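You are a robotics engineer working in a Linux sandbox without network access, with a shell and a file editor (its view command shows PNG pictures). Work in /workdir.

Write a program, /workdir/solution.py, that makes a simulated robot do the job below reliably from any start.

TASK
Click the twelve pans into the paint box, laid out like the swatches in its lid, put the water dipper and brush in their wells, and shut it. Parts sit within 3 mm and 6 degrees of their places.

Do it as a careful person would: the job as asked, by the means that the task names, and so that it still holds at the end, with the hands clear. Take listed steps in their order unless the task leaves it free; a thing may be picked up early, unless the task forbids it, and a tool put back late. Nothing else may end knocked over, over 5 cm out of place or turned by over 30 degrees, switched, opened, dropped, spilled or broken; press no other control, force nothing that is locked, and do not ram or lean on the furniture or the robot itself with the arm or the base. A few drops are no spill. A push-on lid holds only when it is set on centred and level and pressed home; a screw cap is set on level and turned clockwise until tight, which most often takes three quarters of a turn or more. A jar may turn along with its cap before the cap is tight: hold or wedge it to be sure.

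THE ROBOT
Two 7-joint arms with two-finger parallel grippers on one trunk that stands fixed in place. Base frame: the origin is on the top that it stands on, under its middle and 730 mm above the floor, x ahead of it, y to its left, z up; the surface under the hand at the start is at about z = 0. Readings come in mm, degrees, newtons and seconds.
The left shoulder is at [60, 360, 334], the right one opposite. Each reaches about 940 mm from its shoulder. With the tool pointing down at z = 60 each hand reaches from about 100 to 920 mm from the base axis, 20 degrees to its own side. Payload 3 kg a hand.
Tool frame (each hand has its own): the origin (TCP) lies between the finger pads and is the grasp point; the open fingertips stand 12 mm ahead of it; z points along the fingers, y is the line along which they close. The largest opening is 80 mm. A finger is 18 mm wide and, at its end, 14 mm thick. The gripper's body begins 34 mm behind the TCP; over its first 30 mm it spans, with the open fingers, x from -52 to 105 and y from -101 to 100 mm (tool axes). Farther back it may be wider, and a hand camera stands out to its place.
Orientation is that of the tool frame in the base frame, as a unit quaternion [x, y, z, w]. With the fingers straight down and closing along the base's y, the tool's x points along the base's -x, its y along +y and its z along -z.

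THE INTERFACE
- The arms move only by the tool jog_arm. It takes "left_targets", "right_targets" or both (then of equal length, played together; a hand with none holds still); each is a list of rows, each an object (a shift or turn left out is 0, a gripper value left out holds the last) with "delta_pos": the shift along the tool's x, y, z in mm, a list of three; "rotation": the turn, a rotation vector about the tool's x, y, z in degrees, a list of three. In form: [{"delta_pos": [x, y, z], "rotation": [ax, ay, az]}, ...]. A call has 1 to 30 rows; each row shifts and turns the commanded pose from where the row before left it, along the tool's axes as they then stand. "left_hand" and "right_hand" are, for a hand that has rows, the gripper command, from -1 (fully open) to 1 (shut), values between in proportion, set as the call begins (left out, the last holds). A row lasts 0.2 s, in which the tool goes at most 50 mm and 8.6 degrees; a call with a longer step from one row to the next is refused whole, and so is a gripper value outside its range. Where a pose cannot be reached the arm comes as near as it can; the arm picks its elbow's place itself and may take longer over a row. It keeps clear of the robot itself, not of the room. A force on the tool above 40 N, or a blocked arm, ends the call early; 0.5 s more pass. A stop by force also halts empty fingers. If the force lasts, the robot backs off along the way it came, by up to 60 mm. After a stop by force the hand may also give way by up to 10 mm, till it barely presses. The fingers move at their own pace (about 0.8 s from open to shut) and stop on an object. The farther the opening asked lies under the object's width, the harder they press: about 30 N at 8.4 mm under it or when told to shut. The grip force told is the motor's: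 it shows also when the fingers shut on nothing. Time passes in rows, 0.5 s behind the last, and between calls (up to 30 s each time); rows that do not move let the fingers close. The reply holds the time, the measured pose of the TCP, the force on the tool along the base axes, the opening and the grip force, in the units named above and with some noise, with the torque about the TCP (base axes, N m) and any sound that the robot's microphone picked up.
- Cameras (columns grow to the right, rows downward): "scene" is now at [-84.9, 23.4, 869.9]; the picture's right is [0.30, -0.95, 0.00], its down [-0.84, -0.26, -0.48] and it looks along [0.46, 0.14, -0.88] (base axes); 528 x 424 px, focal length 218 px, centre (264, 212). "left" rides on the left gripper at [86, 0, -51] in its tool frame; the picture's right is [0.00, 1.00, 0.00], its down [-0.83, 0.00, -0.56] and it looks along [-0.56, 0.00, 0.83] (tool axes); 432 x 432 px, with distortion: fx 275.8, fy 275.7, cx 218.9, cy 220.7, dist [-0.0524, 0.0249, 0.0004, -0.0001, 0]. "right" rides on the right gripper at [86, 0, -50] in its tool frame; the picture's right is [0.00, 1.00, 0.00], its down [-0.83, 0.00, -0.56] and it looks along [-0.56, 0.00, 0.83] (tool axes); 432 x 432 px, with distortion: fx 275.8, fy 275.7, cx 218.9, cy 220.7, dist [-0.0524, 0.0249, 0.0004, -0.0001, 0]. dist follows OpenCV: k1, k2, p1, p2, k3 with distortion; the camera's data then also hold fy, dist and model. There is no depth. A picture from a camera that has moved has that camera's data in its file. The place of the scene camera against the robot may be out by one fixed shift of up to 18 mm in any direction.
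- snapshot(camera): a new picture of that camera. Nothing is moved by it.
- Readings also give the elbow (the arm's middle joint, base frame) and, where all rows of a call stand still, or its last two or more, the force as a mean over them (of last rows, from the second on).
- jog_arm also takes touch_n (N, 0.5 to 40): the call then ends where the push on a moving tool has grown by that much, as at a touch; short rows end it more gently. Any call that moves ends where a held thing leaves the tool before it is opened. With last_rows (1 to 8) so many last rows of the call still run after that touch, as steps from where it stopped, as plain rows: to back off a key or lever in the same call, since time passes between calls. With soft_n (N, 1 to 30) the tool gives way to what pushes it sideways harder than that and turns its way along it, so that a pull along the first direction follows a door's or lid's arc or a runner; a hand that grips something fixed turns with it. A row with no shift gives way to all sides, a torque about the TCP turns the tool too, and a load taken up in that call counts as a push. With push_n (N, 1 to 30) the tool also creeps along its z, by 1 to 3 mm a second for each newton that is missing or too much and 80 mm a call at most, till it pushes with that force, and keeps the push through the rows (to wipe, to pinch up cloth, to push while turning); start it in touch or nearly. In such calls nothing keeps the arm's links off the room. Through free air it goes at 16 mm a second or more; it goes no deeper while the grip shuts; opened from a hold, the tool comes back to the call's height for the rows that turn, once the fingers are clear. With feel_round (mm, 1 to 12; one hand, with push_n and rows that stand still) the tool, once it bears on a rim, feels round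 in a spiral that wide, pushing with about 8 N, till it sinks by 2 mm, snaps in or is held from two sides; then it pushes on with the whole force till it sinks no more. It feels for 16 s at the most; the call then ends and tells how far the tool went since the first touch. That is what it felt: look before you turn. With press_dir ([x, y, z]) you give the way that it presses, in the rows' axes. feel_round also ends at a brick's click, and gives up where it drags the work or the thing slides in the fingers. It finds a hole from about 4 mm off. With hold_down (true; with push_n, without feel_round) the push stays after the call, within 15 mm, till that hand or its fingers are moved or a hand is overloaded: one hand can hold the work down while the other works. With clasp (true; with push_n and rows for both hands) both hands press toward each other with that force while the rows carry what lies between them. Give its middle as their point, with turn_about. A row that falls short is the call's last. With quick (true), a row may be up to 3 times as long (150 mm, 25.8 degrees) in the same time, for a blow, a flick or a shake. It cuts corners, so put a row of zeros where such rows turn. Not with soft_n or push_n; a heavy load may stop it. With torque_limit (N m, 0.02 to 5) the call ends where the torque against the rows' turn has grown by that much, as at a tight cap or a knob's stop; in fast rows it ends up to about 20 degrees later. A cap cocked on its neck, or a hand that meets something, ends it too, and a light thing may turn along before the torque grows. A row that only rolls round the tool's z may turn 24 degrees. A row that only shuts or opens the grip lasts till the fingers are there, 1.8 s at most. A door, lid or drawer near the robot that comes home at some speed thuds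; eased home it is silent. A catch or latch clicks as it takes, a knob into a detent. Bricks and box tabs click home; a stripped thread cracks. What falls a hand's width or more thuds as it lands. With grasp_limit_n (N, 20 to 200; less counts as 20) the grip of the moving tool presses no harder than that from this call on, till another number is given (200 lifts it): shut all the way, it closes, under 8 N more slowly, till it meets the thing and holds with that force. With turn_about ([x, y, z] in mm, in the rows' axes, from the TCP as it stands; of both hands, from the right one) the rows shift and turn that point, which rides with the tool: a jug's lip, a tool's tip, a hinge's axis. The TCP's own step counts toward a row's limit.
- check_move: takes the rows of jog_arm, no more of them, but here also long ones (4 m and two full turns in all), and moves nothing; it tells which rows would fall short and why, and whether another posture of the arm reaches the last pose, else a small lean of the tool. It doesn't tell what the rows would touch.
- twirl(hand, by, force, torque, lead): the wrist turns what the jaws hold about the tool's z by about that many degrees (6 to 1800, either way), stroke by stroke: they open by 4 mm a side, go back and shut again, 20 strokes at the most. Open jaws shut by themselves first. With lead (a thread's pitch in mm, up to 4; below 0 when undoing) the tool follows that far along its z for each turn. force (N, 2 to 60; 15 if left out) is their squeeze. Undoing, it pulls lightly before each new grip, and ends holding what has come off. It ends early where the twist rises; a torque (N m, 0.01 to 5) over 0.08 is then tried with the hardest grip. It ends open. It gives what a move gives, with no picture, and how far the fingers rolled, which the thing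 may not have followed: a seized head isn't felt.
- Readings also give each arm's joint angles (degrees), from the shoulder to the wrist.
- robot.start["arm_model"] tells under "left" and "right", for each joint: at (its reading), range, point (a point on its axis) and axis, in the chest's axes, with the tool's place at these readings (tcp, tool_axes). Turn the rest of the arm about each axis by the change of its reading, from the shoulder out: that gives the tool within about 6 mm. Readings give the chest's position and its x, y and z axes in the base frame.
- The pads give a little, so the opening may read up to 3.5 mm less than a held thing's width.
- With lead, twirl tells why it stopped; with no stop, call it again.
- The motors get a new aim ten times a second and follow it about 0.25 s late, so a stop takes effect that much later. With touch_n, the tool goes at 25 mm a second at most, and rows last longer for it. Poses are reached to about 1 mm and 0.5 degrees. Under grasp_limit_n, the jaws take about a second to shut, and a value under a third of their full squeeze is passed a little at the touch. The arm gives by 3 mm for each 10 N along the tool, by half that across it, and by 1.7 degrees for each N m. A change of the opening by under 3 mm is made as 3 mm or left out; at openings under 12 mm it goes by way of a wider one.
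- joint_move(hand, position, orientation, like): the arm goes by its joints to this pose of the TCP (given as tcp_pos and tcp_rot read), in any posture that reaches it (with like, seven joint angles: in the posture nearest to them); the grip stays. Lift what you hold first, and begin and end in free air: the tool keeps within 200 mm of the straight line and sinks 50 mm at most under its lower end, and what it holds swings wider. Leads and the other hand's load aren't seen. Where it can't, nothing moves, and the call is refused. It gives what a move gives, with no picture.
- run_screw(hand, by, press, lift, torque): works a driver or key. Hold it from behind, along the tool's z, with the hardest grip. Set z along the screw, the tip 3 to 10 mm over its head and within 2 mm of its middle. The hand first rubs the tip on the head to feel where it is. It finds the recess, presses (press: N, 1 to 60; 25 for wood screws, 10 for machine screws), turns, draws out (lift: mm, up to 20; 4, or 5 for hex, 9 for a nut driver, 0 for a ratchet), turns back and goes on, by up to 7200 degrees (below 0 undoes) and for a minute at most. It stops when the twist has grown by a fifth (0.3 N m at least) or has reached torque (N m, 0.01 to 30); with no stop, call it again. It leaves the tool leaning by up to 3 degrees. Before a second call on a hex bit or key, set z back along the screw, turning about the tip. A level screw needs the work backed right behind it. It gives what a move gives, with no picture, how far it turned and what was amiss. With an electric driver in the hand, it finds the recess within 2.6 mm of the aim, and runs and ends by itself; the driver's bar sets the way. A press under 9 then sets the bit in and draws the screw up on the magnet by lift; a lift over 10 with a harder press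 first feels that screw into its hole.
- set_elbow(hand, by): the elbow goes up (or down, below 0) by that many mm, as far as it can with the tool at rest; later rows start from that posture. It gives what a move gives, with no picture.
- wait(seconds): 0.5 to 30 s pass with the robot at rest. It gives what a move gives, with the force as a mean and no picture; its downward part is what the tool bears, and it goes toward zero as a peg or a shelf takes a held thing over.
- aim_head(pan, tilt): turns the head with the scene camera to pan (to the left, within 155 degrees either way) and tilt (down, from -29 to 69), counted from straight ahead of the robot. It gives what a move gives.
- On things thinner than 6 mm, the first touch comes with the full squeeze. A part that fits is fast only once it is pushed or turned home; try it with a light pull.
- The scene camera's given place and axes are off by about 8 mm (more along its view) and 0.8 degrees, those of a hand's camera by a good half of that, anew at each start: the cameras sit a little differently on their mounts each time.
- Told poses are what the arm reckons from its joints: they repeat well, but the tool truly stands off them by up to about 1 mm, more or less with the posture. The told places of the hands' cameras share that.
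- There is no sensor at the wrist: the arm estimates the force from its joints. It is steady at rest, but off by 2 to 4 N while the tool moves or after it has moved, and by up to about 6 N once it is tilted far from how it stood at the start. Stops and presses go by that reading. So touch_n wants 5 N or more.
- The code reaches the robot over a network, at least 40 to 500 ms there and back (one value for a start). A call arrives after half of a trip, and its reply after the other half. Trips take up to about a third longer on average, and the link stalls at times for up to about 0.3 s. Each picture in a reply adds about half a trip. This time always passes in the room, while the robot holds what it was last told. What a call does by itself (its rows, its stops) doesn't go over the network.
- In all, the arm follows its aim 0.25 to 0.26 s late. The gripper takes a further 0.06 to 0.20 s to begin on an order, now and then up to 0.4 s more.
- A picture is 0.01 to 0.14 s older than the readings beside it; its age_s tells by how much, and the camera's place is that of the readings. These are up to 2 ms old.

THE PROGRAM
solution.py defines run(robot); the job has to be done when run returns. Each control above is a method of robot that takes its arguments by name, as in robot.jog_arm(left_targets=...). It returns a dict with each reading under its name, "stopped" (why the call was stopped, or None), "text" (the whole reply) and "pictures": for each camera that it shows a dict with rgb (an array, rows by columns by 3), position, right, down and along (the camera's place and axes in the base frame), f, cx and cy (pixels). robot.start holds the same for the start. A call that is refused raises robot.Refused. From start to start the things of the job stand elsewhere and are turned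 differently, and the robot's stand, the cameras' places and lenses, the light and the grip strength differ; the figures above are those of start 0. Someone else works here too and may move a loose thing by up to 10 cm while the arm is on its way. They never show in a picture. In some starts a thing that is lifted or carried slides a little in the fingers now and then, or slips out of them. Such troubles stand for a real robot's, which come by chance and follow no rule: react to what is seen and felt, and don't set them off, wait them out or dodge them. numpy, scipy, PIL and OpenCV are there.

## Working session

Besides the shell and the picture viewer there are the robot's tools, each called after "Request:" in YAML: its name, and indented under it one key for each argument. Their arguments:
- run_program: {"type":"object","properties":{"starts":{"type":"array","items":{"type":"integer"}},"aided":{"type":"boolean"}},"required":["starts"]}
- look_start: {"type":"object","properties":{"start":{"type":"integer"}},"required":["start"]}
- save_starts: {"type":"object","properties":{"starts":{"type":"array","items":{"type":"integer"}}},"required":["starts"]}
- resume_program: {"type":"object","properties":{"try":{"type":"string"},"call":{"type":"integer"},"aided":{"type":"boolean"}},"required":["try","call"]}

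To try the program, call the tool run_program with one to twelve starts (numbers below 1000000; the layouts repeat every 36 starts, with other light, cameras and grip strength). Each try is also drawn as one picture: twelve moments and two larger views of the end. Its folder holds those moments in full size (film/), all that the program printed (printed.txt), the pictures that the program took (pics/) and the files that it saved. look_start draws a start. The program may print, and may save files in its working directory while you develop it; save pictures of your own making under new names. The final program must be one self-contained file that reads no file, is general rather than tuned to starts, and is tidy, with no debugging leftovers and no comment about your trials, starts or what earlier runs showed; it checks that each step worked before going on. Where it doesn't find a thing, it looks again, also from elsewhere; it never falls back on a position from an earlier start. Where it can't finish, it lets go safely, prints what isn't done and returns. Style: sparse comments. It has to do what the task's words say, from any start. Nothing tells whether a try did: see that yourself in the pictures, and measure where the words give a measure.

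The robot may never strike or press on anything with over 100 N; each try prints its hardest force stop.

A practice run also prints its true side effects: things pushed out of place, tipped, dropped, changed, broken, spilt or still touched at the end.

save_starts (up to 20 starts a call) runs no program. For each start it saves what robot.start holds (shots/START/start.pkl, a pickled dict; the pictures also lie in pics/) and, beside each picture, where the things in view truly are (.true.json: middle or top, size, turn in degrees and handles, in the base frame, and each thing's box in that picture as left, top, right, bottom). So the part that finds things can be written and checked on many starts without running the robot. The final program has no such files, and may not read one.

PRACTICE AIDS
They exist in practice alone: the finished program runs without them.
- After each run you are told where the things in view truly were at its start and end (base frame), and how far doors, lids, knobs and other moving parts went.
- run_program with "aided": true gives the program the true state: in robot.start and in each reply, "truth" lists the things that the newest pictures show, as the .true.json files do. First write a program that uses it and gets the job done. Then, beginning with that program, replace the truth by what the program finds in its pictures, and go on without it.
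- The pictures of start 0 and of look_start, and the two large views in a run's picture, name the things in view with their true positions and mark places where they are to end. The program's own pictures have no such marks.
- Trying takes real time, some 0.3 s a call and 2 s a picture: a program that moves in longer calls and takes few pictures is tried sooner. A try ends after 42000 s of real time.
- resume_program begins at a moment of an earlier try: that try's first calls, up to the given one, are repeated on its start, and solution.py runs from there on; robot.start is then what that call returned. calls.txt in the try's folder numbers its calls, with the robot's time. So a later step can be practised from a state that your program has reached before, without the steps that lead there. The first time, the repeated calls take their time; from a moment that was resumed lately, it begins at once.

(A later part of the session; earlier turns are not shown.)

```bash
cd /workdir && cat src/f_job.py | head -420
```

```text
# Grasps

HOVER = 40.0
MOST_ATTEMPTS = 70
DETOUR, OTHER_ARM = 12.0, 7.0
GRIP_HEIGHT = {PAN: 12.0, DIPPER: 11.0, BRUSH: 9.7}
PLAY = {PAN: 1.0, DIPPER: 1.8, BRUSH: 2.8}
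SET_DOWN_LEANS = np.arange(-21.0, 46.0, 6.0)
NUDGES = ((0, 0), (0, 0), (0.7, 0), (-0.7, 0), (0, 0.7), (0, -0.7), (1.4, 0), (-1.4, 0))


def seating_grasps(shape):
    """Tool poses in the part's frame from which it can go straight into its seat, with their costs."""
    spin, along = grid(np.arange(0, 360, 15 if shape is DIPPER else 180),
                       (-14, 2, -30) if shape is BRUSH else (0,)).T
    grasps = pose(turn(EZ, spin) @ DOWN, along[:, None] * EX + GRIP_HEIGHT[shape] * EZ)
    return grasps, np.abs(along - along[0]) / 8


def bite(shape, grasps, across):
    """How much of the pads, from 0 to 1, has two opposite faces of a box-shaped part between them."""
    pads = grid(np.arange(-7.5, 8, 3), [0], np.arange(-1, 11, 2.2))
    points = grasps[:, None, :3, 3] + pads @ np.swapaxes(grasps[:, :3, :3], 1, 2)
    closing, outside = grasps[:, None, :3, 1], 0
    for face in np.array([-1, 1]) * dot(np.abs(across), shape.half):
        met = points + closing * ((face - points @ across) / (closing @ across))[..., None]
        outside = np.maximum(outside, (np.abs(met) - shape.half).max(-1))
    return np.maximum(1 - outside / 5, 0).mean(1)


def fetching_grasps(shape, T):
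    """Grasps that only serve to bring a part into the open and set it upright, with their costs."""
    skews = (0, -12, 12, -24, 24, -39, 39)
    if shape is PAN:
        frames = [(frame, side * along, cost + 3 * abs(side)) for side in (0, -1, 1)
                  for frame, along, cost in ((np.eye(3), 6, 0), (turn(EZ, 90), 11, 1.5), (turn(EX, 90), 10, 3))]
    elif shape is DIPPER:
        frames, skews = [(turn(EZ, spin), 0, 0) for spin in range(0, 180, 15)], (0,)
    else:
        frames = [(np.eye(3), along, abs(along + 14) / 10) for along in (-14, 10, -35, -52, 38)]
        skews += (-55, 55)
    flip, pitch, roll, skew, back, lift = grid(
        (0, 180), np.arange(0, 360, 7.5), (0, -12, 12, -24, 24), skews, (7, 11), (0, 2.5, 5)).T
    up, set_down_ups = T[2, :3], turn(EY, -SET_DOWN_LEANS) @ -EZ
    skewed, turned = turn(up, skew), turn(EZ, flip) @ turn(EY, pitch) @ turn(EX, roll)
    grasps, costs = [], []
    for frame, along, cost in frames:
        R = skewed @ frame @ turned
        lean, reach = angle_between(R[:, :, 2], -up), back - lift * (R[:, :, 2] @ up)
        tilt_left = angle_between(R[:, None, 2], set_down_ups).min(1)
        total = (cost + lean / 15 + np.abs(roll) / 4 + np.abs(skew) / 5 + (reach - 7) / 3
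                 + tilt_left / 6 + 8 * (tilt_left > 40) + (shape is BRUSH) * np.abs(skew) * lean / 150)
        points = along * np.cross(frame[:, 1], up) + lift[:, None] * up
        good = (lean < 55) & (reach < TIP - (shape is BRUSH) * (2 + np.abs(roll) / 9))
        tools, total = backed(pose(R, points), back[:, None])[good], total[good]
        firmness = bite(shape, tools, frame[:, 1]) if shape is PAN else 1.0
        grasps.append(tools)
        costs.append(total + 25 * np.maximum(0.55 - firmness, 0))
    return np.concatenate(grasps), np.concatenate(costs)


def width_across(shape, grasps):
    across = np.abs(grasps[..., :3, 1])
    if shape is DIPPER:
        return 2 * (shape.half[0] * norm(across[..., :2]) + shape.half[2] * across[..., 2])
    if shape is BRUSH:
        return (12.5 + 18 * across[..., 0]) / norm(across[..., 1:])
    return 2 * across @ shape.half


def grasp_options(part):
    """Grasps in the part's frame, finger openings, costs, and whether each serves for seating."""
    seating, cheap = seating_grasps(part.shape)
    fetching, dear = fetching_grasps(part.shape, part.pose)
    grasps, costs = np.concatenate([seating, fetching]), np.r_[cheap, dear + DETOUR]
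    direct = np.arange(len(grasps)) < len(seating)
    if part.failures > 1:
        costs = costs + np.random.default_rng(part.failures).uniform(0, 12, len(costs)) + DETOUR * direct
    width = width_across(part.shape, grasps)
    openings = np.ceil(np.r_[width + 14, width + 6])
    return np.r_[grasps, grasps], openings, np.r_[costs, costs + 6], np.r_[direct, direct]


def lid_sweep(box, along, flip, tilt, aside):
    """Tool poses that take the lid's edge between the open fingers and lead it down."""
    poses = []
    for angle in np.linspace(LID_OPEN + 4, 12, 15):
        lowering = np.clip((110 - angle) / 50, 0, 1)
        corner = apply(lid_frame(box, angle), (along, LID_LENGTH, -LID_DEPTH * (1 - lowering)))
        R = box[:3, :3] @ turn(EX, np.interp(angle, (12, LID_OPEN), (tilt, -tilt))) @ DOWN
        pad = (0, LID_CAGE / 2 * (1 - 2 * lowering), -2)
        poses.append(pose(R @ turn(EY, aside) @ turn(EZ, flip), corner - R @ pad))
    return np.array([backed(poses[0], 45)] + poses + [backed(poses[-1], 45)])


class Hand:
    """Takes loose parts up and sets them down."""

    def __init__(self, scene, arm):
        self.scene, self.arm = scene, arm
        self.part = self.held = None

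    def hold(self, part, held):
        self.part, self.held = part, held
        self.arm.load = part.shape.block(held)

    def let_go(self, wider):
        self.arm.load = self.part = None
        self.arm.grip(min(self.arm.opening + wider, 80))

    def approaches(self, part, grasps, openings, costs):
        sizes, size_of = np.unique(openings, return_inverse=True)
        bodies = np.array([hand_blocks(size) for size in sizes])[size_of]
        goals = part.pose @ grasps
        return np.stack([backed(goals, HOVER), goals], 1), costs, bodies, self.scene.obstacles(part), 1.0

    def effort(self, part):
        """How awkward the best grasp of a part is for this hand."""
        options = self.arm.choices(*self.approaches(part, *grasp_options(part)[:3]))
        return next((total for total, _, _ in options), np.inf)

    def last_look(self, part):
        """The part's pose as the camera has it from just above the grasp."""
        scene = self.scene
        if self.arm is not scene.arm:
            return part.pose
        view = scene.camera.shoot()
        fit = fit_part([view] + part.views[:2], part.shape, part.pose, (1, 1, 0.5, 0.3, 0.3, 2),
                       scene.occluders(part))
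        note('  hover', untwist(inv(part.pose) @ fit.pose), fit.match, fit.pose[:3, 3])  #D
        if not scene.borne_out(part, fit.pose, [view]) and part.failures < 2:
            raise Trouble(f'the {part.shape.name} does not lie as it did')
        return fit.pose

    def reach_down(self, goal):
        arm = self.arm
        for _ in range(2):
            if arm.move(goal, step=5, touch_n=8) or norm(arm.tool[:3, 3] - goal[:3, 3]) < 2:
                return
        arm.move(backed(arm.command, HOVER))
        raise Trouble('the fingers met something on their way down')

    def pick(self, part):
        """Take a part up; True if the grasp serves for seating it."""
        arm, shape = self.arm, part.shape
        grasps, openings, costs, direct = grasp_options(part)
        k = arm.begin_any(*self.approaches(part, grasps, openings, costs))
        if k is None:
            raise Trouble(f'no way to take hold of a {shape.name}')
        note('grasp', arm.side, 'direct' if direct[k] else 'FETCH', untwist(grasps[k]), 'cost', costs[k], 'lean', angle_between((part.pose @ grasps[k])[:3, 2], -EZ), arm.joints)  #D
        arm.grip(openings[k])
        lying = self.last_look(part)
        goal = lying @ grasps[k]
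        arm.move(backed(goal, 24))
        goal = shifted(goal, np.clip(arm.command[:3, 3] - arm.tool[:3, 3], -1, 1) * 0.5)
        self.reach_down(goal)
        arm.grip(0)
        width = width_across(shape, grasps[k])
        note('  gripped', arm.opening, width, arm.tool[:3, 3] - goal[:3, 3])  #D
        if arm.opening < 4.5:
            arm.grip(openings[k])
            arm.move(backed(arm.command, HOVER))
            raise Trouble(f'the fingers missed a {shape.name}')
        held = inv(arm.tool) @ lying
        if shape is DIPPER:
            held = pose(swing(-EZ, held[:3, 2]) @ DOWN, held[:3, 3])
        if shape is BRUSH and not direct[k]:
            held = pose(swing(held[:3, 0], held[:3, 0] * (1, 0, 1))) @ held
        self.scene.parts.remove(part)
        self.hold(part, pose(held[:3, :3], held[:3, 3] * (1, 0, 1)))
        arm.move(shifted(backed(arm.command, 4), 4 * EZ), backed(arm.command, HOVER), step=12)
        return direct[k] and abs(arm.opening + 0.8 - width) < 2.5

    def set_down(self):
        """Put the held part, as upright as the grasp allows, on a free place within easy reach."""
        arm, scene, shape = self.arm, self.scene, self.part.shape
        spots = apply(scene.board, grid(np.arange(-330, 331, 30), np.arange(-75, 136, 30), [0]))
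        spots = spots[spots[:, 0] > 220]
        tall = np.array(scene.box_blocks() + list(ROBOT_FEET))
        room = np.minimum(distance_to(spots, np.array(scene.loose_blocks() + list(tall))).min(1),
                          distance_to(spots + 40 * EZ, tall).min(1) - 40)
        awkward = (np.maximum(norm(shape.half) + 50 - room, 0) / 2 + norm(spots - arm.tool[:3, 3]) / 100
                   + scene.out_of_the_way(spots) / 5)
        spot, yaw, lean = grid(np.argsort(awkward)[:12], np.arange(0, 360, 30), SET_DOWN_LEANS).T
        spot = spot.astype(int)
        R = turn(EZ, yaw) @ DOWN @ turn(EY, lean) @ self.held[:3, :3]
        rests = pose(R, spots[spot] + shape.depth(R)[:, None] * EZ)
        goals = rests @ inv(self.held)
        costs = awkward[spot] + angle_between(R[:, :, 2], EZ) / 3
        paths = np.stack([shifted(goals, HOVER * EZ), shifted(goals, 3 * EZ)], 1)
        k = arm.begin_any(paths, costs, arm.body(min(arm.opening + 14, 80)), scene.obstacles(), 2.0)
        if k is None:
            raise Trouble(f'no place to set a {shape.name} down')
        note('set down', rests[k][:3, 3], 'lean', lean[k], 'tilt', angle_between(R[k, :, 2], EZ))  #D
        arm.move(shifted(goals[k], 12 * EZ), step=15)
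        arm.touch(-EZ, 13, step=2)
        scene.parts.append(Part(shape, rests[k], self.part.colours))
        self.let_go(14)
        arm.move(shifted(backed(arm.command, HOVER), 5 * EZ), step=15)

    def drag(self, part):
        """Bear on a part with shut fingertips and draw it toward more room; False if there is no way."""
        arm, scene, shape, centre = self.arm, self.scene, part.shape, part.pose[:3, 3]
        obstacles, shifts = scene.obstacles(part), 32 * RING[::3]
        walls = np.array([b for b in np.r_[obstacles, ROBOT_FEET] if corners(b)[:, 2].max() > centre[2]])
        now, soon, then = (clearance(placed([shape.block(part.pose)], pose(p=share * shifts)), walls, 60.0)
                           for share in (0, 0.3, 1))
        gain = then - now + (scene.out_of_the_way(centre) - scene.out_of_the_way(centre + shifts)) / 2
        ways = np.flatnonzero((gain > 8) & (np.minimum(soon, then) > np.minimum(now - 0.5, 2)))
        if len(ways) == 0:
            return False
        way, yaw, lean = grid(ways, np.arange(0, 360, 20), (0, -20, 20, -40, 40, -55)).T
        way, R = way.astype(int), turn(EZ, yaw) @ DOWN @ turn(EY, lean)
        edge = TIP * R[:, :, 2] - 9 * np.sign(lean)[:, None] * R[:, :, 0]
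        goals = pose(R, centre + shape.depth(part.pose[:3, :3]) * EZ - edge)
        paths = np.stack([backed(goals, HOVER), goals, shifted(goals, shifts[way])], 1)
        arm.grip(0)
        k = arm.begin_any(paths, np.abs(lean) / 10 - gain[way] / 2, arm.body(), obstacles, 1.0)
        if k is None:
            return False
        note('DRAG', shape.name, centre, shifts[way[k]], 'lean', lean[k], 'gain', gain[way[k]])  #D
        arm.move(backed(shifted(goals[k], 4 * EZ), 6), shifted(goals[k], 4 * EZ), step=12)
        arm.touch(-EZ, 12, step=1.5)
        bearing = shifted(arm.command, -2 * EZ)
        arm.move(bearing, shifted(bearing, shifts[way[k]]), step=4)
        note('  dragged', arm.tool[:3, 3] - goals[k, :3, 3], arm.force)  #D
        arm.move(shifted(arm.command, 7 * EZ), backed(shifted(arm.command, 7 * EZ), HOVER), step=12)
        arm.grip(80)
        return True

    def recover(self):
        """Free the hand after a step that failed."""
        arm = self.arm
        if arm.load is not None:
            with contextlib.suppress(Dropped):
                arm.move(shifted(arm.command, 20 * EZ), step=10)
                self.set_down()
        if self.part:
            self.scene.leads.append(np.r_[arm.tool[:2, 3], 13.0])
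            self.part = None
        arm.move(shifted(arm.command, 15 * EZ))
        arm.grip(80)

    def withdraw(self):
        arm = self.arm
        if arm.load is not None:
            arm.load = None
            arm.touch(-EZ, arm.tool[2, 3], step=4)
            self.let_go(10)
        arm.move(shifted(backed(arm.command, 40), EZ * max(120 - arm.command[2, 3], 0)))


# The job

class Job:
    def __init__(self, robot):
        self.scene = scene = Scene(robot)
        self.arm, self.camera = scene.arm, scene.camera
        self.hand, self.helper = Hand(scene, scene.arm), Hand(scene, Arm(robot, 'right', scene.obstacles))
        self.slides, self.attempts, self.shut = collections.Counter(), 0, False
        self.box_drawn = np.zeros(3)

    def check_hold(self, view):
        """See how far the held part has slid down in the fingers; False if it is not to be relied on."""
        part, held, tool = self.hand.part, self.hand.held, view.tool
        fits = [fit_part([view], HELD_PAN if part.shape is PAN else part.shape, tool @ shifted(held, slide * EZ),
                         (0.15, 0.6, 1.5, 0.3, 0.8, 1), axes=tool[:3, :3], reaches=(1.6, 1, 1))
                for slide in (0, 1.5, 3)]
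        fit = max(fits, key=lambda fit: fit.evidence + 8 * (fit is fits[0]))
        slide = (inv(tool) @ fit.pose - held)[:3, 3]
        note('  held', untwist(pose(DOWN) @ held), 'slide', slide, rotvec((inv(tool) @ fit.pose @ inv(held))[:3, :3]), np.array([f.evidence for f in fits]))  #D
        if fit.evidence < (15 if abs(slide[2]) < 1 else 35) or not -1.5 < slide[2] < 4:
            return False
        self.hand.hold(part, shifted(held, slide * (0, 0.5, 1)))
        return True

    def carry_over(self, seat, held):
        """Bring the held part over its seat; tell the seat's pose in the box as it will be entered."""
        arm, scene = self.arm, self.scene
        homes = seat.pose @ pose(turn(EZ, [0] if seat.shape is BRUSH else [0, 180]))
        goals = scene.box @ homes @ inv(held)
        paths = np.stack([shifted(goals, 20 * scene.box[:3, 2]), goals], 1)
        costs = np.abs((inv(scene.box) @ goals @ self.camera.mount)[:, 0, 3]) / 60
        k = arm.begin_any(paths, costs, arm.body(), np.array(scene.furniture()), 1.0)
        if k is None:
            raise Trouble(f'no way to carry a {seat.shape.name} to its well')
        return homes[k]

    def insert(self, k):
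        """Lower the held part into its seat, looking and feeling for the way in."""
        arm, scene, seat, shape = self.arm, self.scene, SEATS[k], SEATS[k].shape
        home = self.carry_over(seat, self.hand.held)
        arm.sounds = ''
        for nudge in NUDGES:
            view = self.camera.shoot()
            if not scene.track_box(view):
                home = self.carry_over(seat, self.hand.held)
                continue
            if not self.check_hold(view) and self.slides[k] < 3:
                self.slides[k] += 1
                raise Trouble(f'the {shape.name} has slid in the fingers')
            up = scene.box[:3, 2]
            goal = scene.box @ shifted(home, (*nudge, 0)) @ inv(self.hand.held)
            above = shifted(goal, up * (WELL_DEPTH + 2))
            height = max(dot(arm.command[:3, 3] - above[:3, 3], up), 3)
            arm.move(shifted(above, up * height), above, step=6)
            arm.settle(above, 0.25)
            note('  above', (arm.tool[:3, 3] - above[:3, 3]) @ scene.box[:3, :3], rotvec(above[:3, :3].T @ arm.tool[:3, :3]))  #D
            for _ in range(2):
                arm.touch(-up, dot(arm.tool[:3, 3] - goal[:3, 3], up) + 1.0)
                left = dot(arm.tool[:3, 3] - goal[:3, 3], up)
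                note('  touch', (arm.tool[:3, 3] - goal[:3, 3]) @ scene.box[:3, :3], arm.force)  #D
                if left < WELL_DEPTH - 1.7 * (shape is not BRUSH):
                    return
            note('  BLOCKED', nudge)  #D
            arm.move(shifted(arm.command, 6 * up), step=6)
        raise Trouble(f'a {shape.name} would not go into its well')

    def press_on(self, point, sound, limit):
        """Press on a point of the box with shut fingertips; tell how high above it they were stopped."""
        arm, box = self.arm, self.scene.box
        up = box[:3, 2]
        goal = pose(swing(arm.command[:3, 2], -up) @ arm.command[:3, :3], apply(box, point) + TIP * up)
        arm.move(shifted(goal, 10 * up), step=15)
        arm.grip(0)
        arm.move(shifted(goal, 5 * up))
        for _ in range(2):
            arm.touch(-up, dot(arm.tool[:3, 3] - goal[:3, 3], up) + 4, step=1.5)
            height = dot(arm.tool[:3, 3] - goal[:3, 3], up)
            if height < 2.5:
                break
        note('  top', height, arm.sounds)  #D
        if -3 < height < 3.5:
            arm.press(-up, sound, limit)
        arm.move(shifted(goal, 30 * up), step=15)
        return height

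    def is_seated(self, k, view):
        scene, (shape, home) = self.scene, SEATS[k]
        others = contents(scene.box, scene.filled - {k})
        deck = block((*-BOX_HALF, -BOX_HEIGHT), (*BOX_HALF, -1), scene.box)
        fit = fit_part([view], shape, scene.box @ home, (1, 0.5, 1, 2, 2, 2), others + [deck], scene.box[:3, :3])
        off = untwist(inv(scene.box @ home) @ fit.pose)
        note('  seated', k, off, np.array(fit[1:]))  #D
        return fit.match > 0.25 and fit.evidence > 25 and norm(off[:3]) < PLAY[shape] and norm(off[3:]) < 5

    def examine(self, part):
        """Take a close look at a part, from a new side after each failure."""
        scene, place = self.scene, part.pose[:3, 3]
        distance = 180 if part.shape is BRUSH else 145
        facing = part.pose[:3, 2] * LEVEL * 0.7 + EZ
        if part.failures:
            facing = facing + 0.4 * turn(EZ, 130 * part.failures) @ EX
        if scene.on_box(place):
            scene.review(scene.look_round(place, distance, next(scene.headings)), part)
        else:
            scene.review(scene.look(place, distance, facing), part)

    def stow(self, part):
        """One attempt at bringing a part nearer to its seat."""
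        scene = self.scene
        self.examine(part)
        if part not in scene.parts:
            return
        k, doubt = scene.seats_for_parts().get(part, (None, np.inf))
        note('STOW', part.shape.name, k, doubt, part.pose[:3, 3], len(part.colours), 't', self.arm.reading['t'])  #D
        if part.colours and doubt > 0.5 * (1 + part.failures * (PAN not in scene.missing())):
            if not scene.on_box(part.pose[:3, 3]):
                raise Trouble('the colour of a pan is in doubt')
            doubt = np.inf
        if np.isfinite(doubt) and scene.lies_in(part, k):
            self.carry_over(SEATS[k], inv(seating_grasps(part.shape)[0][0]))
            scene.parts.remove(part)
            self.secure(k)
        elif self.needs_helper(part):
            self.fetch(part)
        elif self.hand.pick(part) and np.isfinite(doubt):
            self.insert(k)
            self.secure(k)
        else:
            self.hand.set_down()

    def needs_helper(self, part):
        """Whether the right hand is much better placed for a part; room is made for a stubborn one."""
        effort = self.hand.effort(part)
        if effort < DETOUR + OTHER_ARM:
            return False
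        if part.failures + np.isinf(effort) > 1 and self.make_room(part):
            raise Trouble(f'a {part.shape.name} had to be freed first')
        if part.failures % 2 and np.isfinite(effort):
            return False
        return max(self.helper.effort(part), DETOUR + 3) + OTHER_ARM < effort

    def fetch(self, part):
        """Have the right hand bring a part within the left one's reach."""
        self.arm.park()
        try:
            self.helper.pick(part)
            self.helper.set_down()
        finally:
            self.helper.recover()
            self.helper.arm.park()

    def make_room(self, part):
        """Take a close neighbour away, drag the part, or slide the box; False if none of it would help."""
        scene, place = self.scene, part.pose[:3, 3]
        for other, bounds in zip(scene.parts, scene.loose_blocks()):
            if other is not part and distance_to(place, bounds[None]) < 45 and self.hand.effort(other) < 2 * DETOUR:
                self.hand.pick(other)
                self.hand.set_down()
                return True
        if part.failures % 3 and self.hand.drag(part):
            return True
        shifts, centre = 36 * RING, scene.box[:3, 3]
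        moved = placed(scene.box_blocks(), pose(p=shifts))
        free = clearance(moved, np.array(scene.furniture()[2:] + scene.loose_blocks() + list(ROBOT_FEET))) > 2
        limit = max(beyond(scene.board, BOARD_HALF, centre), -60)
        ways = [i for i in np.flatnonzero(free) if beyond(scene.board, BOARD_HALF, centre + shifts[i]) <= limit]
        if not ways or distance_to(place + 60 * EZ, np.array(scene.box_blocks())).min() > 130:
            return False
```

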